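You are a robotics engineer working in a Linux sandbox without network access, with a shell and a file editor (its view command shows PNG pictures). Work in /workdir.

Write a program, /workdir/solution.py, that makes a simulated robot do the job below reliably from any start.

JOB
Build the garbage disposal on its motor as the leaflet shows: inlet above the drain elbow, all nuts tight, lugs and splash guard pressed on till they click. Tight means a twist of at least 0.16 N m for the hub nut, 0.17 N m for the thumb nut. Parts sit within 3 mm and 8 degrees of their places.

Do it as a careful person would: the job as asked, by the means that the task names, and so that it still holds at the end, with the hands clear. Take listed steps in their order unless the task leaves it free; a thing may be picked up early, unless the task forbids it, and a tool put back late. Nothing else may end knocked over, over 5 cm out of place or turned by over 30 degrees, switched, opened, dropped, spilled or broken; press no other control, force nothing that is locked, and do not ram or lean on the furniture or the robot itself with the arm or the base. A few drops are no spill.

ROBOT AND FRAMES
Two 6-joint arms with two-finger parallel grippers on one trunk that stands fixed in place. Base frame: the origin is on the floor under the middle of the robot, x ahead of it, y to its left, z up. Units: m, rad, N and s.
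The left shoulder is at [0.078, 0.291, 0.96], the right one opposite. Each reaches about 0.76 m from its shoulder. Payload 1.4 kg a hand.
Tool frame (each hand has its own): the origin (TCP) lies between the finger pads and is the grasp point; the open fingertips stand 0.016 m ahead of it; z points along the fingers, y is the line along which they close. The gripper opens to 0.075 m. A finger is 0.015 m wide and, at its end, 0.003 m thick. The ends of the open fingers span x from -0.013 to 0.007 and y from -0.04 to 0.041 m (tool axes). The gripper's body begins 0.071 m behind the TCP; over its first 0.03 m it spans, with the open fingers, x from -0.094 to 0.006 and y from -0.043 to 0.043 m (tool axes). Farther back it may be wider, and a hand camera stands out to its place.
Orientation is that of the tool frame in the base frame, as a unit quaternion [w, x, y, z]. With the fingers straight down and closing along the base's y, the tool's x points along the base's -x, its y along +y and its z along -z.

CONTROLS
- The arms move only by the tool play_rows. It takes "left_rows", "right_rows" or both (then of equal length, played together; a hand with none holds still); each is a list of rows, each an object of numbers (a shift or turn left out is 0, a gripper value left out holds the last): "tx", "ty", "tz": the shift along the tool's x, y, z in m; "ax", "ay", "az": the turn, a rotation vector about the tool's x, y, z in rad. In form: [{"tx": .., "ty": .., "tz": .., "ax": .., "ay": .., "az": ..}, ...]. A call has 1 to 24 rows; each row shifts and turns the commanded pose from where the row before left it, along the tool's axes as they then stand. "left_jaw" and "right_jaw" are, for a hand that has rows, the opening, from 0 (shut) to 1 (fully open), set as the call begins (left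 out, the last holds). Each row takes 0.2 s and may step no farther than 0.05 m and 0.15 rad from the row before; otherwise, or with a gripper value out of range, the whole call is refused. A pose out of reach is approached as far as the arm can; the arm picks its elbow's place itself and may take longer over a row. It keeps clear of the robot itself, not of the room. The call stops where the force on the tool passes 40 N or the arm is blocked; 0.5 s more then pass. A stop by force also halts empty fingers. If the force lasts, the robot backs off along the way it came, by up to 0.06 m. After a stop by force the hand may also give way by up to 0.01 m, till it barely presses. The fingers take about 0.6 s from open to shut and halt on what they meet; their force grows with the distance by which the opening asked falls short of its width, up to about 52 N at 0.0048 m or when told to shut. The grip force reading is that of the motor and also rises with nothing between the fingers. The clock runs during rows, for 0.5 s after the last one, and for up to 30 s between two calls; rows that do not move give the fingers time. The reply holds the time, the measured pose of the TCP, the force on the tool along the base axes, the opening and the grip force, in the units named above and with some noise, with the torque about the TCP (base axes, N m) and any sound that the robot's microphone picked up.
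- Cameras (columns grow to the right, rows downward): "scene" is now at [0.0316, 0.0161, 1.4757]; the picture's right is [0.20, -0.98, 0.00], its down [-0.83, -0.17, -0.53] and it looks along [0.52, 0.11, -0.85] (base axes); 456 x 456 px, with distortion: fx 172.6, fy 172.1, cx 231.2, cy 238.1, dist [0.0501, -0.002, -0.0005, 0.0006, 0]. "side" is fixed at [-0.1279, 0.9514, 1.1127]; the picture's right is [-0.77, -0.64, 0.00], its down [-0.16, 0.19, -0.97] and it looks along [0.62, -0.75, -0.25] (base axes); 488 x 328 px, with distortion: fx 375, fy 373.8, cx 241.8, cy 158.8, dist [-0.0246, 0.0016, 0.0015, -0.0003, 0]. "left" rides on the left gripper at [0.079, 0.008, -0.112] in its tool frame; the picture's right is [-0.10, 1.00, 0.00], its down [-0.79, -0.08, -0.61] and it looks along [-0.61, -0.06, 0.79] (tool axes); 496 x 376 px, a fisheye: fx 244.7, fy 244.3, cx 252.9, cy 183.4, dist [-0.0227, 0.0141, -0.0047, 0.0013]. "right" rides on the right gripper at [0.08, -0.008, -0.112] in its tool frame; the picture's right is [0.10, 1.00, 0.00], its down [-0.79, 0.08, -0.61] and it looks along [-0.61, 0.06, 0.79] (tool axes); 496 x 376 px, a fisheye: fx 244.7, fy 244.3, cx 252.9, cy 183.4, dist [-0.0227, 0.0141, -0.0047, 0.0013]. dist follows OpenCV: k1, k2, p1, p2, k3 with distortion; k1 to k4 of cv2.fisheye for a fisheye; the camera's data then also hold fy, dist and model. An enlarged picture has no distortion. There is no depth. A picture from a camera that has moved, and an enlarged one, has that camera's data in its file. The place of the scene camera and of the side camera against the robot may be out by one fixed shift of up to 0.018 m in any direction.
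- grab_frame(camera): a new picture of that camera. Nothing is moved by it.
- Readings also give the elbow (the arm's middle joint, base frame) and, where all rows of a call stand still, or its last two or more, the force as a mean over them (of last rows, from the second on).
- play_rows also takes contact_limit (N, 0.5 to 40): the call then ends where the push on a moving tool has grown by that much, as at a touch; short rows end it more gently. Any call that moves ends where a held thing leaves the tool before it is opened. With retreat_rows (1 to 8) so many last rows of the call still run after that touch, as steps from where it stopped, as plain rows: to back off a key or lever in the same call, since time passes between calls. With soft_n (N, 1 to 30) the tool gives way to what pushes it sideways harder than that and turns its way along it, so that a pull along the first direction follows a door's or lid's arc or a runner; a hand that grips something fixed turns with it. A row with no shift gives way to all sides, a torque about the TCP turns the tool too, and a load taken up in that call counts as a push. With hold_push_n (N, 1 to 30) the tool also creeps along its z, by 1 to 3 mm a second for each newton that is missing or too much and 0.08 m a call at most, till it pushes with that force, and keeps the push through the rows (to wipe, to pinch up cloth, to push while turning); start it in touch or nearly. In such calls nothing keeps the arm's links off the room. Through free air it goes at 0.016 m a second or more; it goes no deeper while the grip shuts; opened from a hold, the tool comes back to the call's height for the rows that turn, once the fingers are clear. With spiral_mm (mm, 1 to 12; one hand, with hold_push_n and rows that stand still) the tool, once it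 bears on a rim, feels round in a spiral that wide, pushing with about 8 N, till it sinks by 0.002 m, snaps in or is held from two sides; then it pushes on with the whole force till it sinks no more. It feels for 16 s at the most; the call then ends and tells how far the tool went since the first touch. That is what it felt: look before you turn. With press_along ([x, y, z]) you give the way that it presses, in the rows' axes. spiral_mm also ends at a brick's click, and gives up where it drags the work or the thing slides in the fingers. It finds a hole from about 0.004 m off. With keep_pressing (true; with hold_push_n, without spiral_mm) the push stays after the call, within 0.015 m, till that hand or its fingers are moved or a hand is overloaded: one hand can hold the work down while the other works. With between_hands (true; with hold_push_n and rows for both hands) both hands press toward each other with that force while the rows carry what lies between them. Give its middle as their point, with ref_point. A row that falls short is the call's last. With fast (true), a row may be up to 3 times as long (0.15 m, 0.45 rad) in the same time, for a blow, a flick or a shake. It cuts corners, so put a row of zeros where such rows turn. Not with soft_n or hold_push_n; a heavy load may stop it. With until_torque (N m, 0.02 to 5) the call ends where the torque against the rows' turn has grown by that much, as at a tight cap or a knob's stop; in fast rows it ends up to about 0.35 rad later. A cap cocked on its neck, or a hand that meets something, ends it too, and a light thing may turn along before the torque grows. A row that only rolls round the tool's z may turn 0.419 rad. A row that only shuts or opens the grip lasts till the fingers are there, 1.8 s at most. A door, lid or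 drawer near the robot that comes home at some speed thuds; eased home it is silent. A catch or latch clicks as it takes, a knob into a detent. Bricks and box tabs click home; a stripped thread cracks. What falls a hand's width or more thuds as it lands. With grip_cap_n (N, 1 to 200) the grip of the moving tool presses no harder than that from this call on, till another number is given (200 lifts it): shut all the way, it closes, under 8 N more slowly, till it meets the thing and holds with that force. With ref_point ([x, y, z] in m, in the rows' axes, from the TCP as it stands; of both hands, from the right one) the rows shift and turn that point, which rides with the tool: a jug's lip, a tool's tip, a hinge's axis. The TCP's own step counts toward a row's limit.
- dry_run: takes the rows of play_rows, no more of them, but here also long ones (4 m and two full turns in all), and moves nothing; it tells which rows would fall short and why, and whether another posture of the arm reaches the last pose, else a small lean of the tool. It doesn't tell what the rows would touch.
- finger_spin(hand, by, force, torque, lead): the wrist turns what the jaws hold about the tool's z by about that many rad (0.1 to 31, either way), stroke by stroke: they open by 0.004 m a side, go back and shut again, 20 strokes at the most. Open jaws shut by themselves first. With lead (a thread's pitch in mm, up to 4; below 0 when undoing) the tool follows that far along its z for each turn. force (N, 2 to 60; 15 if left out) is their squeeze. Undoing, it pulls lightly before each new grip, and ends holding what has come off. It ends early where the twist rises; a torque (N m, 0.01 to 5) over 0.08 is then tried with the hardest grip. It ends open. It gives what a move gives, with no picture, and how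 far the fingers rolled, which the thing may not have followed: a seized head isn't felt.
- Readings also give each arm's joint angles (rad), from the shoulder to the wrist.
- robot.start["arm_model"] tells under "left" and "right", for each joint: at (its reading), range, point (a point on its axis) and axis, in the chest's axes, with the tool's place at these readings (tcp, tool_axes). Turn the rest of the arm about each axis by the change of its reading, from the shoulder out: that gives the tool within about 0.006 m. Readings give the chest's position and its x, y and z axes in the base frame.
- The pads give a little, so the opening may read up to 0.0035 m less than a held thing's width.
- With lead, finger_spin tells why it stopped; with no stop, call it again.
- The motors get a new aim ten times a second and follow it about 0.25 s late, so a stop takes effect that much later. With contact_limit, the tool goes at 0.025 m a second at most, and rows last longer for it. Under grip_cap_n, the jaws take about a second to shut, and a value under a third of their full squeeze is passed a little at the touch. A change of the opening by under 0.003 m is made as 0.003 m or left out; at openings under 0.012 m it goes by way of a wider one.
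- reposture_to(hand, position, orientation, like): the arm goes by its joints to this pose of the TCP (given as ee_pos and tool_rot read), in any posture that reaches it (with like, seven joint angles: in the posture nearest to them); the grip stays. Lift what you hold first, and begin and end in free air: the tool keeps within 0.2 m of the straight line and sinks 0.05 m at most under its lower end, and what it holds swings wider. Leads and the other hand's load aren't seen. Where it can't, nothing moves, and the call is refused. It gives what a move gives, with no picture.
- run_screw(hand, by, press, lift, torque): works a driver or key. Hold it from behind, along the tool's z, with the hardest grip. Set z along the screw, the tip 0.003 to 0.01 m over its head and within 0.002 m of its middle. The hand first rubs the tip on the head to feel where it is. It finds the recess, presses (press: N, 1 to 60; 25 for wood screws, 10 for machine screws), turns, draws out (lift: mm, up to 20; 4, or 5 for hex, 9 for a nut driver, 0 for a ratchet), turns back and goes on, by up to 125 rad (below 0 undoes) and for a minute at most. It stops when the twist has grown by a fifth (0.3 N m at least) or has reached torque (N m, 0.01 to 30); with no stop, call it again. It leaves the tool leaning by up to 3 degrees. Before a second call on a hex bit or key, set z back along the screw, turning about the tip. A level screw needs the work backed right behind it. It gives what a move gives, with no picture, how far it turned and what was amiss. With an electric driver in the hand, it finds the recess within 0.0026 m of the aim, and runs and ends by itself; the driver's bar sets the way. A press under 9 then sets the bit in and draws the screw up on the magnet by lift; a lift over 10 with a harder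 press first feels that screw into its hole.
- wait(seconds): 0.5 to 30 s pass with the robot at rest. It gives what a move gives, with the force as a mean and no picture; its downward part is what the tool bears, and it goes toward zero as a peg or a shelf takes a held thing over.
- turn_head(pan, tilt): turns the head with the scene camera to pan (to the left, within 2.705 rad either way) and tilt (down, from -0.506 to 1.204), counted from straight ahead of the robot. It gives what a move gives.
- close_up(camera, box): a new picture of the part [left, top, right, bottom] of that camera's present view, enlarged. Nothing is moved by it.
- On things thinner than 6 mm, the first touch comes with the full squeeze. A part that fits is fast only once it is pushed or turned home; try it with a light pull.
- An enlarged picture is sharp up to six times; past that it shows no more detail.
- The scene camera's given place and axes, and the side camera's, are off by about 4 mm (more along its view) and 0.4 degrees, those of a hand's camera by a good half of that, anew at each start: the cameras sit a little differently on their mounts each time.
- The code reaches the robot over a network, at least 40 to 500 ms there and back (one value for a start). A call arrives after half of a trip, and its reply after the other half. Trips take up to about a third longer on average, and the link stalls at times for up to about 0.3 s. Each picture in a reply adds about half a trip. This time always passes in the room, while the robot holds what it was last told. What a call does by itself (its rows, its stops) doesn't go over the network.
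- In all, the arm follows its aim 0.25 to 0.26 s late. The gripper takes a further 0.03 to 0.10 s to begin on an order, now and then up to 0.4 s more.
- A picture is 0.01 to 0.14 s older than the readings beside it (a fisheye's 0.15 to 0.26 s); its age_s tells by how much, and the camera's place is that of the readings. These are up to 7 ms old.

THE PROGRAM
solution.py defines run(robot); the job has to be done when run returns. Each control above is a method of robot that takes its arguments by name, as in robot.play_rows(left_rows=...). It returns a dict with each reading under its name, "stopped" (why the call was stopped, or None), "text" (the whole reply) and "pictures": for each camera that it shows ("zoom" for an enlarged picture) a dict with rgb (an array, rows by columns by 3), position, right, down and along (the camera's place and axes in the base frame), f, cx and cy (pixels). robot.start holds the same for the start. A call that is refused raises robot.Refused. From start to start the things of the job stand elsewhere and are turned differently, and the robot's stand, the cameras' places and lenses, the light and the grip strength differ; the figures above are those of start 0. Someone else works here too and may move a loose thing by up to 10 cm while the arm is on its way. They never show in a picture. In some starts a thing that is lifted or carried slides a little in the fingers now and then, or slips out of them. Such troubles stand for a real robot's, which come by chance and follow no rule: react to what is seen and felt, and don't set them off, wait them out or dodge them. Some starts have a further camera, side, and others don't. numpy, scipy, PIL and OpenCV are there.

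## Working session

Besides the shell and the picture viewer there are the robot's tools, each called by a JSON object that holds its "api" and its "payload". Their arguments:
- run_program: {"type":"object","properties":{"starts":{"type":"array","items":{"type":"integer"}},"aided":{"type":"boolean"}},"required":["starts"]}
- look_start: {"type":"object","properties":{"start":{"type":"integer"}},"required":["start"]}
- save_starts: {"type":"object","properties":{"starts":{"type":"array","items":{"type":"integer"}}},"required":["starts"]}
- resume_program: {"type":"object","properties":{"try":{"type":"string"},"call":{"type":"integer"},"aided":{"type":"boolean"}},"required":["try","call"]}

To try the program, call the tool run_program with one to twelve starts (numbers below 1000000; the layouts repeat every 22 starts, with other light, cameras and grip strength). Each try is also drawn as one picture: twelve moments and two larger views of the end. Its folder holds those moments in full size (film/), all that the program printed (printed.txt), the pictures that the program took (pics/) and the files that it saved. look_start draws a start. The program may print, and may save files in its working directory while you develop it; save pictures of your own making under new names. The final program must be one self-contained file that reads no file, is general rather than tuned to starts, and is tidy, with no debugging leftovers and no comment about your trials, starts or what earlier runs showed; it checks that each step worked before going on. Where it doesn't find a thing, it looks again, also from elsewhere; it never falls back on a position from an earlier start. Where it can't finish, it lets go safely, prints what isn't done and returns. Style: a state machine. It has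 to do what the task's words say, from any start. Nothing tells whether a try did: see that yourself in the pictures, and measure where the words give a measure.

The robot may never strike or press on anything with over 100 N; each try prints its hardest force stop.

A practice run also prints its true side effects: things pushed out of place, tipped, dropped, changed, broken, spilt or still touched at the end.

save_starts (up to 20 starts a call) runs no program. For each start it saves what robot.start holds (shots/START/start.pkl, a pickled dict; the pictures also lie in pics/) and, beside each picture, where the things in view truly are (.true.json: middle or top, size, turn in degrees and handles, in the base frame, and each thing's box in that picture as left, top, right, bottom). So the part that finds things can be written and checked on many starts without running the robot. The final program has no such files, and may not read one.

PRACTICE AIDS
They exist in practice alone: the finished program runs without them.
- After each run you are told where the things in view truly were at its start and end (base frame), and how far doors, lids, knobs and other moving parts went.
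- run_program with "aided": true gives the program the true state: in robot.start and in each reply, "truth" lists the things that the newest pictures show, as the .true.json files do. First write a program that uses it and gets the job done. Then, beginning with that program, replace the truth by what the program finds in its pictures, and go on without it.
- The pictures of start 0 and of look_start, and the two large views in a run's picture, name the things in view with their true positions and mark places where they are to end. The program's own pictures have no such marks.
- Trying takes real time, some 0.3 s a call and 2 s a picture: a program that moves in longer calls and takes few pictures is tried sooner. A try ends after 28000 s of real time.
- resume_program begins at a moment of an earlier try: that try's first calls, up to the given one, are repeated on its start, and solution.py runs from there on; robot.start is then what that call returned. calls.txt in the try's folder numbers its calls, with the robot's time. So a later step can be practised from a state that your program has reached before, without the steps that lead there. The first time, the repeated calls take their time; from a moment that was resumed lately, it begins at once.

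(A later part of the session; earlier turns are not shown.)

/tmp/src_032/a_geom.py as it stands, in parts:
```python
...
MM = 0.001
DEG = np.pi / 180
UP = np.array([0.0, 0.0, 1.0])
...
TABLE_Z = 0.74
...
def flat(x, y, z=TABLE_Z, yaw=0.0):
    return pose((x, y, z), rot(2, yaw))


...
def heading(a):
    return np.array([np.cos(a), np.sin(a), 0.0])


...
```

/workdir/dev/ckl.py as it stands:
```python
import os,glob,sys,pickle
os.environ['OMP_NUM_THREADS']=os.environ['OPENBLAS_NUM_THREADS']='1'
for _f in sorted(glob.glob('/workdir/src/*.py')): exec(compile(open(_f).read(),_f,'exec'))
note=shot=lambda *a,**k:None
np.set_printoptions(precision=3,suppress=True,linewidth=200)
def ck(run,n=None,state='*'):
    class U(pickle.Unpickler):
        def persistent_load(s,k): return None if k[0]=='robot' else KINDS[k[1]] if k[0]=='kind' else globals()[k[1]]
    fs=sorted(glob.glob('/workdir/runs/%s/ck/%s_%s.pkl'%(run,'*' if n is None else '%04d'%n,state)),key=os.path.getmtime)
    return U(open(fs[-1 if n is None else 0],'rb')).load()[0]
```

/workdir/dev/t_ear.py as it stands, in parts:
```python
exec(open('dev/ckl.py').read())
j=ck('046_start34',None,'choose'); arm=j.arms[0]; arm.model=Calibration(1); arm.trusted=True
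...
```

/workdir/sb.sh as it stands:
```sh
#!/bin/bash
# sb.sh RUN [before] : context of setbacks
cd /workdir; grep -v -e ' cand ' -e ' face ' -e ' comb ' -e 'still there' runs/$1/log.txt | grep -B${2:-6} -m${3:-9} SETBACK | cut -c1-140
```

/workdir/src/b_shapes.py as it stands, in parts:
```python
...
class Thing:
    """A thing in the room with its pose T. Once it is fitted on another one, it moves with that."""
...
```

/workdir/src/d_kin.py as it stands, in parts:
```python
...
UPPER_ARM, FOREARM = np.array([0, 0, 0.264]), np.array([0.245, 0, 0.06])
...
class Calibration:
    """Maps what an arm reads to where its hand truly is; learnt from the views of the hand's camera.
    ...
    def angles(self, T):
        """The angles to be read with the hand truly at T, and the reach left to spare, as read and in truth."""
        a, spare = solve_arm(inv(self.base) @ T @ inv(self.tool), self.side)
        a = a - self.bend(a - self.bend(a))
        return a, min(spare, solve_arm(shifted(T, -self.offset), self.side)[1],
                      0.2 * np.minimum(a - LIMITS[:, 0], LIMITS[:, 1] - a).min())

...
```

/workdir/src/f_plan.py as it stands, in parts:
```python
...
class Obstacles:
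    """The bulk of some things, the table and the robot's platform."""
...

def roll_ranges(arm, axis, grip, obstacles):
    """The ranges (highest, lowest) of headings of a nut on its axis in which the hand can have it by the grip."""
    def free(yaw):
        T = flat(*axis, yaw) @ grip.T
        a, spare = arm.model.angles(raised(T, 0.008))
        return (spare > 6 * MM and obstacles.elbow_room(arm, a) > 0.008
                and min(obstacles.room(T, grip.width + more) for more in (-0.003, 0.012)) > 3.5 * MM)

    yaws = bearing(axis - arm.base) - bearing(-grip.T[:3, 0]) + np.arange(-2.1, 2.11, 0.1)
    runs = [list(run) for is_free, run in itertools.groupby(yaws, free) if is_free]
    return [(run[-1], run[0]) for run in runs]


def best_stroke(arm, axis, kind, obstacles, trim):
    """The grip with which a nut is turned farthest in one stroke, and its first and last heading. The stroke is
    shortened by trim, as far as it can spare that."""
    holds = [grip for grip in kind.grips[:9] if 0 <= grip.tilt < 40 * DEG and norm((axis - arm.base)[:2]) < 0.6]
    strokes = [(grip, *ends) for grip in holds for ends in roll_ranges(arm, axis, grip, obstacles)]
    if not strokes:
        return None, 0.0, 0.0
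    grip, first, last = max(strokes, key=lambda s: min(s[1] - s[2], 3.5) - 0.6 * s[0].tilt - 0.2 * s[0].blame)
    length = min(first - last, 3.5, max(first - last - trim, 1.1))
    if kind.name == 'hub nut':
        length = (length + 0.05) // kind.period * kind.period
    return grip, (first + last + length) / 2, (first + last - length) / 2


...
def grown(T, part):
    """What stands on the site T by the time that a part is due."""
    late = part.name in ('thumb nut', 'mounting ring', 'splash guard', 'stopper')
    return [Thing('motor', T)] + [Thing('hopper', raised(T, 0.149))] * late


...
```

```bash
cd /workdir && cat src/b_shapes.py | sed -n 100,219p; grep -n "tow\|drawn\|  leg\|motor " runs/046_start34/log.txt | head -40
```

```text
class Grip:
    """A pose T of the TCP in a part's frame, with the pads round the point at (mm) and the tips at the height floor.
    They have to rise by over to be clear of the part."""

    def __init__(self, at, yaw, tilt, floor, depth, width, over=0, squeeze=200.0):
        R = tool_axes(yaw, tilt)
        pad = R @ [1 - 0.18 * depth, 0, 16 - 0.5 * depth]
        lowest = min((R @ [x, 0, 16])[2] for x in (-5, 7))
        self.T = pose(np.array([at[0] - pad[0], at[1] - pad[1], floor - lowest]) * MM, R)
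        self.tilt, self.width, self.floor, self.over = tilt, width * MM, floor * MM, over * MM
        self.squeeze, self.blame = squeeze, 0.0


def grips(floor, depth, width, radius=0.0, every=15, first=0):
    """Grips across a part's middle or, with a radius, on its wall."""
    return [Grip(radius * heading(a), a + turn, tilt * DEG, floor, depth, width)
            for a in np.arange(first, 360, every) * DEG
            for turn in ((np.pi / 2, -np.pi / 2) if radius else (0,))
            for tilt in (-12, 0, 8, 15, 22, 30, 38, 44, 50)]


def round_about(radius, *tube_sizes):
    return [(*(radius * heading(a * DEG))[:2], *tube_sizes) for a in STUD_ANGLES]


class Kind:
    """A sort of part. Its bulk is upright tubes (x, y, inner and outer radius, bottom, top; mm), and it looks the
    same after a turn by period (0: after any turn)."""

    def __init__(self, name, period, tubes, holds=(), squeeze=200.0):
        self.name, self.mesh, self.period = name, MESHES[name], period * DEG
        self.grips = holds
        self.tubes = np.array(tubes, float) * MM
        self.radius = (norm(self.tubes[:, :2]) + self.tubes[:, 3]).max()
        self.height, self.foot = self.tubes[:, 5].max(), self.tubes[0, 3]
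        for grip in holds:
            grip.over, grip.squeeze = self.height - grip.floor, squeeze
        around = np.array([heading(a) for a in np.arange(0, 360, 20) * DEG])
        self.points = np.concatenate([around * t[3] + (t[0], t[1], z) for t in self.tubes for z in t[4:]])


KINDS = {k.name: k for k in (
    Kind('motor', 360, [(0, 0, 0, 68, 0, 127), (0, 0, 56, 68, 127, 140), (0, 0, 0, 6, 127, 162),
                        (80, 0, 0, 18, 88, 124), (104, 0, 0, 18, 48, 120), *round_about(75, 0, 11, 129, 140),
                        *round_about(STUD_RADIUS, 0, 11, 129, 149), *round_about(STUD_RADIUS, 0, 3, 149, 165)]),
    Kind('seal', 0, [(0, 0, 6, 14, 0, 10)], grips(2.5, 7, 28), squeeze=3.5),
    Kind('turntable', 180, [(0, 0, 6, 50, 0, 4), (0, 0, 6, 13, 4, 16), (33, 0, 0, 3, 4, 14), (-33, 0, 0, 3, 4, 14)],
         grips(6.5, 9, 26)),
    Kind('lug', 180, [(x, 0, 0, r, 0, 11) for x, r in ((0, 6.5), (9, 5), (-9, 5))],
         grips(2.5, 8, 13, every=180) + grips(2.5, 8, 26, every=180, first=90)),
    Kind('hub nut', 60, [(0, 0, 0, 13, 0, 13)], grips(4, 12, 23, every=60, first=30)),
    Kind('grind ring', 0, [(0, 0, 51, 55.5, 0, 32)], grips(19, 13, 4, 53.4)),
    Kind('gasket', 0, [(0, 0, 56, 67, 0, 9)], grips(3, 6, 11, 61.5), squeeze=25.0),
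    Kind('hopper', 360, [(0, 0, 0, 68, 0, 6), (0, 0, 0, 60, 6, 34), (0, 0, 0, 53, 34, 48), (0, 0, 40, 49, 48, 62),
                         (0, 0, 40, 43.5, 62, 84), (72, 0, 0, 11, 31, 51), *round_about(75, 0, 10, 0, 6),
                         *round_about(STUD_RADIUS, 0, 12, 0, 6)], grips(68, 16, 3.5, 41.75)),
    Kind('thumb nut', 30, [(0, 0, 0, 8.5, 0, 15), (0, 0, 0, 12.5, 15, 28)], grips(15, 14, 24.5)),
    Kind('mounting ring', 120, [(0, 0, 44, 58, 0, 4.2)]
         + [(*(rot(2, a * DEG) @ (59, y, 0))[:2], 0, 5, 0, 16) for a in (0, 120, 240) for y in (-8, 0, 8)],
         grips(6, 10, 6.6, 59.1, every=120)),
    Kind('splash guard', 0, [(0, 0, 36, 50, 0, 20), (0, 0, 10, 36, 0, 3)], grips(7, 12, 14, 43), squeeze=30.0),
    Kind('stopper', 0, [(0, 0, 0, 35, 0, 9), (0, 0, 0, 11, 9, 30)], grips(16, 13, 22)),
    Kind('leaflet', 360, [(40 + 0.58 * z, y, 0, 45, 0, z + 53) for z in range(0, 265, 53) for y in range(-175, 176, 50)]),
)}
TOW_GRIPS = {
    'motor': [Grip(88 * heading(a * DEG), a * DEG + np.pi, tilt * DEG, 126, 14, 21, 39)
              for a in STUD_ANGLES for tilt in (10, 20, 30, 38)]
    + [Grip(STUD_RADIUS * heading(a * DEG), (a + b) * DEG + np.pi, tilt * DEG, 141, 8, 18, 24)
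       for a in STUD_ANGLES for b in (-65, -45, -25, 25, 45, 65) for tilt in (20, 32, 44)],
    'hopper': [Grip(STUD_RADIUS * heading(a * DEG) - 6 * heading((a + b) * DEG), (a + b) * DEG + np.pi, tilt * DEG,
                    -1, 5, 24, 12, 11.0)
               for a in STUD_ANGLES for b in range(-60, 61, 20) for tilt in (30, 38, 44, 50)]}


class Thing:
    """A thing in the room with its pose T. Once it is fitted on another one, it moves with that."""

    def __init__(self, name, T):
        self.name, self.on, self.local = name, None, T
        self.squash, self.headings, self.eyes, self.stuck = 1.0, np.zeros(3), [], False

    @property
    def T(self):
        return self.on.T @ self.local if self.on else self.local

    @T.setter
    def T(self, T):
        self.local = inv(self.on.T) @ T if self.on else T

    def fit_on(self, carrier):
        T = self.T
        self.on = carrier
        self.T = T

    @property
    def at(self):
        return self.T[:3, 3]

    @property
    def kind(self):
        return KINDS[self.name]

    @property
    def doubtful(self):
        """Whether it needs another look to tell where the pipe of the motor or the hopper is."""
        return self.name in PIPES and self.headings[0] - self.headings[1:].max() < 30 and len(self.eyes) < 4

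    @property
    def loose(self):
        return bool(self.kind.grips) and not self.on

    @property
    def mesh(self):
        scale = np.diag([1 + (1 - self.squash) / 3, self.squash, 1, 1])
        return self.kind.mesh if self.squash == 1 else joined([(self.kind.mesh, scale)])

    @property
    def solid(self):
        return self.kind.mesh, self.T
11:16 6 face motor 32.5 -10.8 -6.01
12:16 6    cand motor (549.3 208.7 740.0 y98 l0.0) 0.806 515 515 True -0.229 -0.0624 -0.0963
13:16 6    cand motor (566.1 813.7 740.0 y85 l0.0) 0.374 307 304 False -1.22 -0.0604 -0.102
14:16 6    cand motor (543.2 777.3 740.0 y12 l0.0) 0.312 428 426 False -1 -0.0573 -0.0906
75:43 62 tow left 126 (547.7 211.4 740.0 y97 l0.0) (480.1 321.0 740.0 y55 l0.0) []
80:47 72 sight motor 0.743 431 [0.7 0.5 1.1 | 0.2 -0.0 0.3]
81:47 72 face motor 112 -42.6 -6.01
85:51 80   leg 6 15 0.0565 [1.9 5.5 2.6 | 0.7 -0.5 -0.5] [2.0 -4.0 -11.8]
86:52 81   leg 5.33 15 0.0543 [6.9 2.5 2.9 | 0.3 -1.4 0.5] [5.0 -4.6 -12.0]
87:53 82   leg 5.14 15 0.053 [11.6 -1.1 3.2 | -0.6 -2.4 0.8] [6.3 -5.7 -11.9]
88:54 84   leg 5.48 15 0.054 [16.6 -4.8 2.9 | -1.5 -3.7 1.0] [0.4 -6.9 -16.1]
89:55 85   leg 6.4 15 0.0578 [19.8 -7.8 3.4 | -2.1 -4.4 0.7] [3.9 -8.0 -14.5]
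90:56 87   leg 7.75 15 0.06 [16.4 -2.9 3.7 | -1.4 -3.8 0.4] [3.0 -7.7 -14.4]
91:57 88   leg 8.41 15 0.0639 [16.4 -3.9 4.0 | -1.1 -3.9 0.6] [3.4 -8.4 -12.6]
92:58 90   leg 9.2 15 0.0661 [12.4 -0.6 4.3 | -0.4 -3.0 1.3] [4.1 -9.1 -12.2]
93:59 91   leg 9.5 15 0.0729 [14.4 -6.4 4.6 | -1.2 -3.5 1.0] [2.1 -12.3 -13.7]
94:60 92   leg 10.6 15 0.0759 [13.9 -4.1 4.9 | -0.6 -3.1 1.0] [1.9 -12.2 -13.1]
95:60 92 drawn [24.8 -4.4 0.0 | 0.0 0.0 1.3] [1.9 -12.2 -13.1]
96:64 97 sight motor 0.76 423 [-8.4 -6.6 1.9 | 0.1 0.2 -0.3]
97:64 97 face motor 194 -82.9 -6.01
99:66 103 motor 0.818 492 [1.4 0.7 -0.4 | 0.1 0.1 -0.1]
102:66 103 tow None None (497.9 310.6 740.0 y56 l0.0) (497.9 310.6 740.0 y56 l0.0) []
598:501 888 SETBACK the motor is not where it was
607:513 908 motor 0.707 299 [-0.7 -0.0 0.5 | 0.2 0.3 -0.4]
629:539 935 SETBACK the motor is not where it was
638:551 954 motor 0.704 296 [0.0 0.2 0.5 | 0.3 0.3 0.3]
660:577 980 SETBACK the motor is not where it was
669:589 1000 motor 0.713 296 [-0.1 -0.2 0.5 | 0.2 0.3 -0.2]
689:614 1023 SETBACK the motor is not where it was
697:625 1041 motor 0.698 298 [-0.0 -0.3 0.5 | 0.1 0.3 -0.1]
717:649 1064 SETBACK the motor is not where it was
725:660 1082 motor 0.714 297 [0.0 0.3 0.5 | 0.2 0.3 0.1]
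747:686 1106 SETBACK the motor is not where it was
757:699 1127 motor 0.707 297 [0.0 -0.1 0.6 | 0.2 0.3 -0.0]
777:722 1149 SETBACK the motor is not where it was
785:733 1166 motor 0.713 298 [-0.1 0.0 0.6 | 0.2 0.3 -0.0]
805:756 1188 SETBACK the motor is not where it was
813:767 1206 motor 0.718 298 [0.1 0.0 0.5 | 0.2 0.3 0.0]
833:791 1229 SETBACK the motor is not where it was
841:802 1246 motor 0.708 294 [-0.1 -0.1 0.5 | 0.2 0.4 0.2]
```

```bash
cd /workdir && grep -v -e ' cand ' -e ' face ' -e ' comb ' -e 'still there' runs/046_start35/log.txt | grep -n "" | sed -n '/== insert seal/,/== choose seal/p' | grep -v "arrive\|self " | cut -c1-150 | head -90
```

```text
170:173 319 == insert seal real 538 cpu 51
171:174 319 assembly 0.725 397 [-0.5 0.4 -0.7 | -0.0 0.2 -0.2]
172:174 319 miss [1.3 -1.9 -15.1 | -0.1 0.3 0.0]
173:176 324 assembly 0.728 394 [-1.0 0.3 -0.6 | 0.1 0.4 -0.2]
174:176 324 miss [0.7 -0.9 -2.6 | -0.0 0.1 0.0]
175:178 327 assembly 0.716 394 [-0.9 0.9 -0.5 | 0.1 0.3 -0.1]
176:178 327 miss [0.2 0.4 -0.1 | 0.1 0.0 -0.0]
177:179 327 hold seal 0.964 0.743 637 1 [-0.1 0.0 0.1 | -0.0 0.0 0.0]
178:180 331   sink to 26 [1.6 -0.1 27.8 | -0.0 -0.2 0.0] [0.1 0.2 0.0]
179:181 333   sink to 14 [2.4 2.0 21.4 | 0.5 -0.8 0.0] [-4.4 -2.5 1.7]
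180:184 336 == inspect seal real 570 cpu 52
181:185 336 assembly 0.701 401 [-0.6 0.1 -0.4 | -0.0 0.4 -0.2]
182:185 336 part seal 0.842 204 [-0.7 -0.4 20.0 | -6.2 16.3 3.4]
183:185 336 == revisit seal real 572 cpu 53
184:186 340 travel right 7 (412.0 -137.1 927.1 y71 l174.3) [-1.2 0.3 -0.1 | 0.4 0.7 -0.4]
185:186 340 == inspect seal real 576 cpu 53
186:187 340 assembly 0.794 473 [-0.4 0.4 -0.3 | 0.2 0.2 -0.2]
187:187 340 part seal 0.84 249 [-0.4 -0.1 19.8 | -5.8 16.1 0.2]
188:187 340 == revisit seal real 578 cpu 53
189:188 343 travel right 7 (412.0 -137.1 927.1 y25 l174.3) [-1.5 0.9 -0.3 | -0.2 0.1 0.3]
190:188 343 == inspect seal real 583 cpu 53
191:189 343 assembly 0.732 456 [-1.5 1.9 -0.2 | 0.2 0.3 0.2]
192:189 343 part seal 0.869 239 [-0.1 -0.1 19.4 | -6.7 16.0 -0.6]
193:189 343 SETBACK the seal sits badly
194:189 343 == recover seal real 585 cpu 53
195:191 347 == review seal real 589 cpu 53
196:192 351 travel right 12 (134.3 -471.5 1001.8 y-85 l173.8) [-2.5 -0.2 -1.7 | 0.0 0.4 0.3]
197:193 351 motor 0.804 506 [0.1 -0.1 -1.1 | 0.1 0.2 0.0]
198:202 351 survey []
199:202 351 == choose seal real 616 cpu 56
213:213 376 == insert seal real 663 cpu 58
214:214 376 assembly 0.733 412 [-0.9 1.1 -0.3 | 0.3 -0.2 0.0]
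215:214 376 miss [-1.4 1.8 -9.1 | 0.3 -0.6 -0.0]
216:216 381 assembly 0.725 413 [-0.9 1.4 -0.5 | 0.2 -0.2 -0.0]
217:216 381 miss [0.1 0.5 0.6 | -0.1 -0.1 -0.0]
218:218 383 assembly 0.726 422 [-1.1 1.4 -0.4 | 0.1 -0.2 0.1]
219:218 383 miss [0.9 -0.1 0.7 | -0.0 -0.1 -0.0]
220:220 386 assembly 0.719 417 [-0.9 0.9 -0.1 | -0.3 0.1 -0.2]
221:220 386 miss [-0.2 -0.2 0.9 | -0.4 0.2 -0.0]
222:221 386 hold seal 1 0.736 663 1 [-0.0 -0.0 0.1 | -0.2 0.0 -0.4]
223:222 390   sink to 26 [0.7 0.2 28.1 | 0.0 -0.2 0.0] [7.7 2.8 1.6]
224:223 393   sink to 14 [1.4 0.2 23.2 | 0.4 -0.6 -0.2] [1.7 0.9 4.6]
225:224 395   sink to 11 [1.9 -0.6 22.8 | 0.4 -0.8 -0.0] [-1.7 0.3 5.4]
226:227 398 == inspect seal real 716 cpu 60
227:228 398 assembly 0.704 407 [-1.1 1.4 -0.2 | 0.1 -0.3 0.1]
228:228 398 part seal 0.785 216 [-0.1 0.3 19.3 | -0.5 16.8 -4.5]
229:228 398 == revisit seal real 719 cpu 60
230:229 402 travel right 6 (411.2 -138.5 928.9 y71 l174.3) [0.2 0.3 -2.1 | 0.3 0.4 -0.6]
231:229 402 == inspect seal real 723 cpu 60
232:230 402 assembly 0.783 476 [-0.1 0.2 -0.7 | 0.2 0.2 -0.1]
233:230 402 part seal 0.83 247 [-0.2 0.2 19.8 | 1.3 16.7 1.9]
234:230 402 == revisit seal real 725 cpu 60
235:231 405 travel right 7 (411.2 -138.5 928.9 y25 l174.3) [-1.2 0.8 -2.4 | -0.3 0.3 0.4]
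236:231 405 == inspect seal real 729 cpu 61
237:232 405 assembly 0.745 458 [-0.8 1.8 -0.8 | 0.2 0.2 0.1]
238:232 405 part seal 0.88 248 [-0.2 0.3 19.8 | 0.0 16.7 0.3]
239:232 405 SETBACK the seal sits badly
240:232 405 == recover seal real 731 cpu 61
241:234 409 == review seal real 735 cpu 61
242:235 413 travel right 12 (134.8 -472.6 1001.6 y-84 l173.8) [-1.2 -2.1 -3.7 | -0.1 0.3 0.1]
243:236 413 motor 0.809 508 [0.1 0.0 -1.1 | 0.1 0.2 -0.0]
244:245 413 survey []
245:245 413 == choose seal real 762 cpu 63
259:256 439 == insert seal real 808 cpu 67
260:257 439 assembly 0.735 413 [-0.0 0.0 -0.1 | 0.2 -0.2 -0.0]
261:257 439 miss [-1.1 2.1 -10.0 | -0.0 -0.8 -0.0]
262:259 444 assembly 0.725 414 [-0.6 1.2 -0.3 | 0.2 -0.1 0.1]
263:259 444 miss [-1.4 1.6 -0.3 | -0.1 0.0 -0.0]
264:261 447 assembly 0.723 416 [-0.7 1.2 -0.5 | 0.2 -0.2 0.2]
265:261 447 miss [-0.1 0.0 -0.2 | 0.1 0.1 0.0]
266:262 447 hold seal 1 0.766 643 1 [0.0 -0.0 -0.1 | -0.1 0.0 -0.5]
267:263 451   sink to 26 [1.5 -1.0 28.8 | 0.1 -0.4 -0.3] [6.6 3.2 2.6]
268:264 453   sink to 14 [2.1 0.3 25.1 | 0.7 -1.0 0.0] [-2.3 -1.2 4.8]
269:265 455   sink to 11 [-0.2 0.1 14.6 | 0.1 -0.3 0.0] [0.9 0.4 2.3]
270:268 459 == inspect seal real 849 cpu 69
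271:269 459 assembly 0.727 432 [-0.7 0.6 -0.0 | 0.3 -0.3 0.0]
272:269 459 part seal 0.816 223 [-0.8 -0.1 0.9 | -1.0 0.2 0.9]
273:269 459 == choose seal real 851 cpu 69
```

```bash
cd /workdir && sed -n 1,100p src/b_shapes.py
```

```text
# ---------------------------------------------------------------- the shapes of the parts (mm, standing on z = 0)

STUD_RADIUS = 94.0
STUD_ANGLES = (60, 180, 300)
PIN_RADIUS = 33.0
BEND = np.arange(0, 91, 15) * DEG
ELBOW = tube([(55, 106), (78, 106), *zip(83 + 21 * np.sin(BEND), 85 + 21 * np.cos(BEND)), (104, 80), (104, 48)], 17.8)
INLET = turned(lathe([(7.5, 40), (7.5, 75), (9.75, 75), (9.75, 81.6), (0, 81.6)], 20), 90, 1) + [0, 0, 41]
PIPES = {'motor': Mesh(ELBOW), 'hopper': Mesh(INLET)}


def ring_profile(inner, outer, height, outer_chamfer=0.0, inner_chamfer=0.0):
    o, i = outer_chamfer, inner_chamfer
    points = [(inner + i, 0), (outer - o, 0), (outer, o), (outer, height - o), (outer - o, height),
              (inner + i, height), (inner, height - i), (inner, i)]
    return [*dict.fromkeys(points), points[0]]


def motor_mesh():
    ear = [(0, 129), (11, 129), (11, 140), (9, 140), (9, 149), (2.8, 149), (2.8, 164.4), (2.2, 165), (0, 165)]
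    return Mesh(lathe([(63, 2), (63, 112), (68, 112), (68, 140), (55.9, 140), (55.9, 127), (0, 127)], 64),
                lathe([(6, 127), (6, 151), (5, 152), (4, 152), (4, 161), (3, 162), (0, 162)], 20),
                *[turned(lathe(ear, 20, (STUD_RADIUS, 0, 0)), a) for a in STUD_ANGLES],
                *[turned(block(62, 91, -10.4, 10.4, 129, 139.8), a) for a in STUD_ANGLES],
                ELBOW)


def turntable_mesh():
    pin = [(3, 4), (3, 13.2), (2.2, 14), (0, 14)]
    return Mesh(lathe([(49.5, 0), (50, 0.5), (50, 3.5), (49.5, 4), (13, 4), (13, 15), (12, 16), (6.4, 16), (6.4, 0)]),
                *[lathe(pin, 16, (k * PIN_RADIUS, 0, 0)) for k in (1, -1)],
                *[turned(lathe([(2.35, 4.2), (0, 4.2)], 12, (0, 41, 0)), a + 20 * k)
                  for a in (0, 180) for k in range(-2, 3)])


def hopper_mesh():
    wall = [(68, 0), (68, 5.8), (59.7, 5.8), (59.7, 26.5), (43.7, 58.2), (49, 58.2), (49, 62), (43.5, 62),
            (43.5, 84), (40, 84), (40, 62), (52, 20)]
    eye = ring_profile(3.65, 12, 6)
    return Mesh(lathe(wall), INLET,
                *[turned(lathe(eye, 24, (STUD_RADIUS, 0, 0)), a) for a in STUD_ANGLES],
                *[turned(block(62, 88, -10, 10, 0, 5.8), a) for a in STUD_ANGLES])


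def thumb_nut_mesh():
    knob = [(8.5, 15), (12.5, 15), (12.5, 27), (11.5, 28), (3.4, 28), (3.4, 15)]
    return Mesh(lathe(knob, 48, shape=np.tile([1, 1, 0.92, 0.92], 12)), lathe([(0, 0), (8.5, 0), (8.5, 15)], 24))


MESHES = {
    'motor': motor_mesh(),
    'seal': Mesh(lathe(ring_profile(6.4, 14, 10, 1, 1), 32)),
    'turntable': turntable_mesh(),
    'lug': Mesh(lathe(ring_profile(3.4, 6.5, 11), 24),
                block(4.5, 13, -4.5, 4.5, 0.2, 10.6), block(-13, -4.5, -4.5, 4.5, 0.2, 10.6)),
    'hub nut': Mesh(lathe([(4.3, 0), (13, 0), (13, 12), (12, 13), (4.3, 13), (4.3, 0)], 6)),
    'grind ring': Mesh(lathe(ring_profile(51.4, 55.4, 32, 1.2), 64)),
    'gasket': Mesh(lathe(ring_profile(56, 67, 9, 1, 1), 64)),
    'hopper': hopper_mesh(),
    'thumb nut': thumb_nut_mesh(),
    'mounting ring': Mesh(lathe(ring_profile(44.5, 58, 4), 64),
                          *[turned(block(56, 63, -12, 12, 0.5, 15.5), a) for a in (0, 120, 240)]),
    'splash guard': Mesh(lathe([(47, 0), (50, 3), (50, 18), (48, 20), (38, 20), (36, 18), (36, 3), (10.1, 1.5)])),
    'stopper': Mesh(lathe([(33, 0), (35, 2), (35, 8), (34, 9), (0, 9)]),
                    lathe([(5.8, 9), (5.8, 18.5), (11, 18.5), (11, 28), (9, 30), (0, 30)], 32)),
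    'leaflet': Mesh(turned(block(0, 1, -210, 210, 0, 300), 30, 1) + [0, 0, 3]),
}

# A finger, from its base to its tip: z, then x of the back and the front, then y of the inner and the outer face.
FINGER = np.array([[-63, -62, 7.3, 3.9, 23.1], [-51.3, -62, 7.2, 3.2, 23.1], [-45.8, -62, 7.2, 2.8, 20.8],
                   [-34.3, -45.4, 7.1, 2.1, 16.1], [-12.9, -27.1, 7.0, 0.8, 7.3], [13.9, -5.0, 6.9, 0.0, 2.6]])
PALM = Mesh(block(-94, 6, -43, 43, -101, -64))
HAND_CAMERA = Mesh(block(0, 105, -30, 30, -140, -95))


def rod(start, end, radius):
    """A (mesh, pose) pair: a rod with rounded ends."""
    way, r = end - start, radius / MM
    length = norm(way) / MM
    R = rot(2, bearing(way)) @ rot(1, np.arctan2(norm(way[:2]), way[2]))
    return Mesh(lathe([(0, -r), (r, -r / 2), (r, length + r / 2), (0, length + r)], 8)), pose(start, R)


def fingers_mesh(gap):
    z, back, front, inner, outer = FINGER.T
    corners = [(front, inner, z), (front, outer, z), (back, outer, z), (back, inner - (front - back) / 160, z)]
    G = np.array(corners).transpose(2, 0, 1) + [0, gap / MM / 2 if gap > 0.5 * MM else -1.1, 0]
    G = np.concatenate([G, np.tile(G[-1].mean(0), (1, 4, 1))])
    return Mesh(G, (G * [1, -1, 1])[:, ::-1])


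# ---------------------------------------------------------------- how the parts are handled

def tool_axes(yaw, tilt=0.0):
    """Fingers down, closing on a level line; their back faces the heading yaw, and the tips lean that way by tilt."""
    return rot(2, yaw) @ rot(1, -tilt) @ FINGERS_DOWN
```

```bash
cd /workdir && cat /tmp/ed.py; cat > dev/t_ear2.py <<'E'
exec(open('dev/ckl.py').read())
j=ck('046_start34',None,'choose'); arm=j.arms[0]; arm.model=Calibration(1); arm.trusted=True
nut=Thing('thumb nut',np.eye(4))
src=open('src/f_plan.py').read()
import re
fn=src[src.index('def roll_ranges'):src.index('def best_stroke')]
for sp in (6,12,18):
  exec(fn.replace('spare > 6 * MM','spare > %d * MM'%sp))
  print('spare',sp)
  for r in (.26,.32,.38,.42,.44,.46,.47,.48,.49,.50):
    row=[]
    for ang in (0,30,60,90,150):
        p=arm.base*(1,1,0)+(r,0,TABLE_Z); c=p-.094*heading(ang*DEG)
        M=flat(*c,ang*DEG-60*DEG); th=grown(M,nut); ob=Obstacles(th)
        axis=p+.155*UP
        g,f,l=best_stroke(arm,axis,nut.kind,ob,0)
        if g is None: row.append('   none');continue
        A=np.array([arm.model.angles(flat(*axis,y)@g.T)[0] for y in np.linspace(l,f,9)])
        row.append('%3d: %.1f/%2.0f b%.2f w%.2f'%(ang,f-l,g.tilt/DEG if g else 0,(A[:,2]+np.arctan2(FOREARM[0],FOREARM[2])).min(),A[:,3].max()))
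    print(r,' | '.join(row))
E
python3 dev/t_ear2.py
```

```text
def sub(f,a,b,n=1):
    f='/workdir/'+f;s=open(f).read(); assert s.count(a)>=1,(f,a); assert n==0 or s.count(a)==n,(f,a,s.count(a)); open(f,'w').write(s.replace(a,b))
def between(f,a,b,new):
    f='/workdir/'+f;s=open(f).read(); assert s.count(a)==1,(f,a,s.count(a)); i=s.index(a); j=s.index(b,i+1) if b else len(s); open(f,'w').write(s[:i]+new+s[j:])
spare 6
0.26   0: 3.5/ 0 b1.65 w-0.46 |  30: 3.5/ 0 b1.65 w-0.46 |  60: 3.5/15 b1.78 w-0.39 |  90: 3.5/15 b1.78 w-0.39 | 150: 3.5/15 b1.78 w-0.39
0.32   0: 3.5/ 0 b1.37 w-0.40 |  30: 3.5/ 0 b1.37 w-0.40 |  60: 3.5/15 b1.53 w-0.37 |  90: 3.5/15 b1.53 w-0.37 | 150: 3.5/15 b1.53 w-0.37
0.38   0: 3.5/ 0 b1.01 w-0.28 |  30: 3.5/ 0 b1.01 w-0.28 |  60: 3.5/15 b1.23 w-0.29 |  90: 3.5/15 b1.23 w-0.29 | 150: 3.5/15 b1.23 w-0.29
0.42   0: 3.5/ 0 b0.66 w-0.14 |  30: 3.5/ 0 b0.66 w-0.14 |  60: 3.5/15 b0.97 w-0.20 |  90: 3.5/15 b0.97 w-0.20 | 150: 3.5/15 b0.97 w-0.20
0.44   0: 3.5/ 8 b0.79 w-0.19 |  30: 3.5/ 8 b0.79 w-0.17 |  60: 3.5/15 b0.80 w-0.14 |  90: 3.5/15 b0.80 w-0.14 | 150: 3.5/15 b0.80 w-0.14
0.46   0: 3.5/ 8 b0.58 w-0.12 |  30: 3.5/ 8 b0.58 w-0.10 |  60: 3.2/15 b0.64 w-0.11 |  90: 3.2/15 b0.64 w-0.11 | 150: 3.2/15 b0.64 w-0.11
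0.47   0: 2.8/15 b0.58 w-0.14 |  30: 2.8/15 b0.58 w-0.14 |  60: 2.8/15 b0.58 w-0.14 |  90: 2.8/15 b0.58 w-0.14 | 150: 2.8/15 b0.58 w-0.14
0.48   0: 2.6/15 b0.48 w-0.12 |  30: 2.6/15 b0.48 w-0.12 |  60: 2.6/15 b0.48 w-0.12 |  90: 2.6/15 b0.48 w-0.12 | 150: 2.8/30 b0.55 w-0.13
0.49   0: 2.2/15 b0.40 w-0.13 |  30: 2.2/15 b0.40 w-0.13 |  60: 2.2/15 b0.40 w-0.13 |  90: 2.2/15 b0.40 w-0.13 | 150: 2.6/22 b0.44 w-0.12
0.5   0: 1.2/15 b0.38 w-0.22 |  30: 1.2/15 b0.38 w-0.22 |  60: 1.2/15 b0.38 w-0.22 |  90: 1.6/30 b0.40 w-0.12 | 150: 2.6/30 b0.40 w-0.12
spare 12
0.26   0: 3.5/ 0 b1.65 w-0.46 |  30: 3.5/ 0 b1.65 w-0.46 |  60: 3.5/15 b1.78 w-0.39 |  90: 3.5/15 b1.78 w-0.39 | 150: 3.5/15 b1.78 w-0.39
0.32   0: 3.5/ 0 b1.37 w-0.40 |  30: 3.5/ 0 b1.37 w-0.40 |  60: 3.5/15 b1.53 w-0.37 |  90: 3.5/15 b1.53 w-0.37 | 150: 3.5/15 b1.53 w-0.37
0.38   0: 3.5/ 0 b1.01 w-0.28 |  30: 3.5/ 8 b1.22 w-0.31 |  60: 3.5/15 b1.23 w-0.29 |  90: 3.5/15 b1.23 w-0.29 | 150: 3.5/15 b1.23 w-0.29
0.42   0: 3.5/ 0 b0.66 w-0.14 |  30: 3.5/ 8 b0.95 w-0.23 |  60: 3.5/15 b0.97 w-0.20 |  90: 3.5/15 b0.97 w-0.20 | 150: 3.5/15 b0.97 w-0.20
0.44   0: 3.5/ 8 b0.79 w-0.19 |  30: 3.5/ 8 b0.79 w-0.17 |  60: 3.4/15 b0.81 w-0.15 |  90: 3.4/15 b0.81 w-0.15 | 150: 3.4/15 b0.81 w-0.15
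0.46   0: 3.2/ 8 b0.58 w-0.13 |  30: 3.2/ 8 b0.58 w-0.13 |  60: 3.0/15 b0.67 w-0.15 |  90: 3.0/15 b0.67 w-0.15 | 150: 3.0/15 b0.67 w-0.15
0.47   0: 2.8/15 b0.58 w-0.14 |  30: 2.8/15 b0.58 w-0.14 |  60: 2.8/15 b0.58 w-0.14 |  90: 2.8/15 b0.58 w-0.14 | 150: 2.8/15 b0.58 w-0.14
0.48   0: 2.4/15 b0.52 w-0.16 |  30: 2.4/15 b0.52 w-0.16 |  60: 2.4/15 b0.52 w-0.16 |  90: 2.4/15 b0.52 w-0.16 | 150: 2.8/38 b0.59 w-0.14
0.49   0: 1.6/15 b0.49 w-0.24 |  30: 1.6/15 b0.49 w-0.24 |  60: 1.6/15 b0.49 w-0.24 |  90: 1.6/15 b0.49 w-0.24 | 150: 2.6/30 b0.55 w-0.19
0.5   0: 1.2/22 b0.72 w-0.48 |  30: 1.1/22 b0.53 w-0.27 |  60: 1.1/38 b0.51 w-0.19 |  90: 1.6/38 b0.51 w-0.19 | 150: 2.6/38 b0.51 w-0.19
spare 18
0.26   0: 3.5/ 0 b1.65 w-0.46 |  30: 3.5/ 0 b1.65 w-0.46 |  60: 3.5/15 b1.78 w-0.39 |  90: 3.5/15 b1.78 w-0.39 | 150: 3.5/15 b1.78 w-0.39
0.32   0: 3.5/ 0 b1.37 w-0.40 |  30: 3.5/ 8 b1.53 w-0.39 |  60: 3.5/15 b1.53 w-0.37 |  90: 3.5/15 b1.53 w-0.37 | 150: 3.5/15 b1.53 w-0.37
0.38   0: 3.5/ 0 b1.01 w-0.28 |  30: 3.5/ 8 b1.22 w-0.32 |  60: 3.5/15 b1.23 w-0.29 |  90: 3.5/15 b1.23 w-0.29 | 150: 3.5/15 b1.23 w-0.29
0.42   0: 3.5/ 8 b0.95 w-0.25 |  30: 3.5/ 8 b0.95 w-0.23 |  60: 3.5/15 b0.97 w-0.20 |  90: 3.5/15 b0.97 w-0.20 | 150: 3.5/15 b0.97 w-0.20
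0.44   0: 3.5/ 8 b0.79 w-0.19 |  30: 3.5/ 8 b0.79 w-0.18 |  60: 3.2/15 b0.84 w-0.19 |  90: 3.2/15 b0.84 w-0.19 | 150: 3.2/15 b0.84 w-0.19
0.46   0: 2.8/15 b0.69 w-0.18 |  30: 2.8/15 b0.69 w-0.18 |  60: 2.8/15 b0.69 w-0.18 |  90: 2.8/15 b0.69 w-0.18 | 150: 2.8/15 b0.69 w-0.18
0.47   0: 2.6/15 b0.61 w-0.17 |  30: 2.6/15 b0.61 w-0.17 |  60: 2.6/15 b0.61 w-0.17 |  90: 2.6/15 b0.61 w-0.17 | 150: 2.8/30 b0.67 w-0.18
0.48   0: 1.8/15 b0.60 w-0.27 |  30: 1.8/15 b0.60 w-0.27 |  60: 1.8/15 b0.60 w-0.27 |  90: 1.8/15 b0.60 w-0.27 | 150: 2.6/30 b0.66 w-0.24
0.49   0: 1.2/22 b0.82 w-0.52 |  30: 1.2/22 b0.59 w-0.26 |  60: 1.1/38 b0.63 w-0.24 |  90: 1.6/38 b0.63 w-0.24 | 150: 2.6/38 b0.63 w-0.24
0.5   0: 1.2/22 b0.72 w-0.48 |  30: 1.0/22 b0.59 w-0.34 |  60: 1.0/38 b0.67 w-0.34 |  90: 1.5/38 b0.67 w-0.34 | 150: 2.4/38 b0.67 w-0.34
```

```bash
cd /workdir && ./sb.sh 046_start31 40 1 | cut -c1-130
```

```text
125 196 == fetch turntable real 373 cpu 47
126 202 travel left 17 (618.1 15.1 797.4 y-25 l136.0) [0.8 1.0 -5.3 | 0.2 0.3 0.1]
127 202 self left 0.795 607 [-2.8 -0.5 -1.4 | -0.3 0.2 0.0]
128 202 sight turntable 0.829 611 [1.7 0.7 0.5 | 0.1 0.2 -0.1]
129 205    arrive [-1.6 -0.7 -0.2 | 0.1 -0.1 -0.3]
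130 206 at grasp [0.4 -0.9 3.0 | 0.2 -0.3 -0.1]
131 208    arrive [-0.5 0.3 -1.0 | -0.1 0.2 -0.0]
132 210 gap 0.0253 [-0.2 0.5 -0.6 | -0.1 0.2 -0.0]
134 211 hold turntable 1 0.868 574 1 [-0.1 0.1 0.1 | 0.1 -0.0 0.0]
135 216 travel left 16 (475.7 290.2 939.4 y-28 l136.1) [4.6 -1.4 6.3 | -0.3 -2.3 -0.4]
136 216 self left 0.58 393 [-0.0 1.5 -1.4 | -0.1 0.3 0.4]
137 216 hold turntable 1 0.851 575 1 [-0.0 -0.0 0.1 | -0.1 0.1 -0.0]
137 216 == insert turntable real 407 cpu 49
138 216 assembly 0.702 347 [-0.5 -1.0 1.8 | -0.2 0.0 -0.1]
138 216 miss [5.1 -2.8 -2.2 | -0.6 -2.4 0.0]
140 220 assembly 0.696 337 [-0.6 0.2 1.6 | -0.1 0.0 -0.1]
140 220 miss [2.5 -1.0 6.3 | -0.2 -1.4 0.0]
142 222 assembly 0.684 338 [-0.4 -0.5 1.8 | -0.2 -0.0 -0.1]
142 222 miss [3.4 -0.7 5.1 | -0.0 -1.1 0.0]
144 224 assembly 0.704 337 [-0.6 -0.5 1.8 | -0.2 -0.0 -0.1]
144 224 miss [2.9 -0.1 3.7 | -0.1 -0.9 0.0]
146 227 assembly 0.678 340 [-0.2 0.2 1.7 | -0.2 -0.1 0.0]
146 227 miss [1.7 0.7 2.3 | 0.0 -0.5 0.0]
148 229 assembly 0.687 343 [-0.2 1.1 2.0 | -0.3 -0.0 -0.1]
148 229 miss [0.8 1.1 1.4 | 0.0 -0.2 0.0]
150 231 assembly 0.684 346 [-0.4 0.8 1.9 | -0.1 0.1 0.1]
150 231 miss [0.2 0.2 0.4 | 0.1 -0.1 0.0]
151 231 hold turntable 1 0.846 574 1 [-0.0 0.0 -0.1 | -0.0 -0.3 -0.0]
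152 234   sink to 16 [-0.1 -0.0 18.7 | 0.0 -0.3 -0.1] [-1.3 -0.3 -1.3]
153 237   sink to -5 [0.4 0.2 -0.4 | -0.0 -0.5 -0.1] [-0.9 0.1 -0.2]
155 239 == inspect turntable real 457 cpu 51
156 239 assembly 0.671 324 [-0.6 0.0 0.8 | -0.3 0.2 0.1]
156 239 part turntable 0.838 587 [-0.5 0.8 0.8 | 0.2 0.2 -0.0]
156 239 == choose turntable real 459 cpu 51
156 239 == plan lug real 459 cpu 51
156 239 plan lug 5.47 left 8 5.5 True
156 239 == fetch lug real 463 cpu 56
157 248 travel left 14 (407.7 98.9 792.8 y-30 l172.0) [-6.5 2.0 -14.7 | 0.9 2.7 0.4]
158 248 self left 0.609 308 [-0.7 -0.5 -0.4 | -0.0 -0.5 0.1]
159 248 sight lug 0.0362 538 [-3.2 3.4 -1.4 | -0.6 0.2 -0.9]
159 248 SETBACK the lug is not where it was
```

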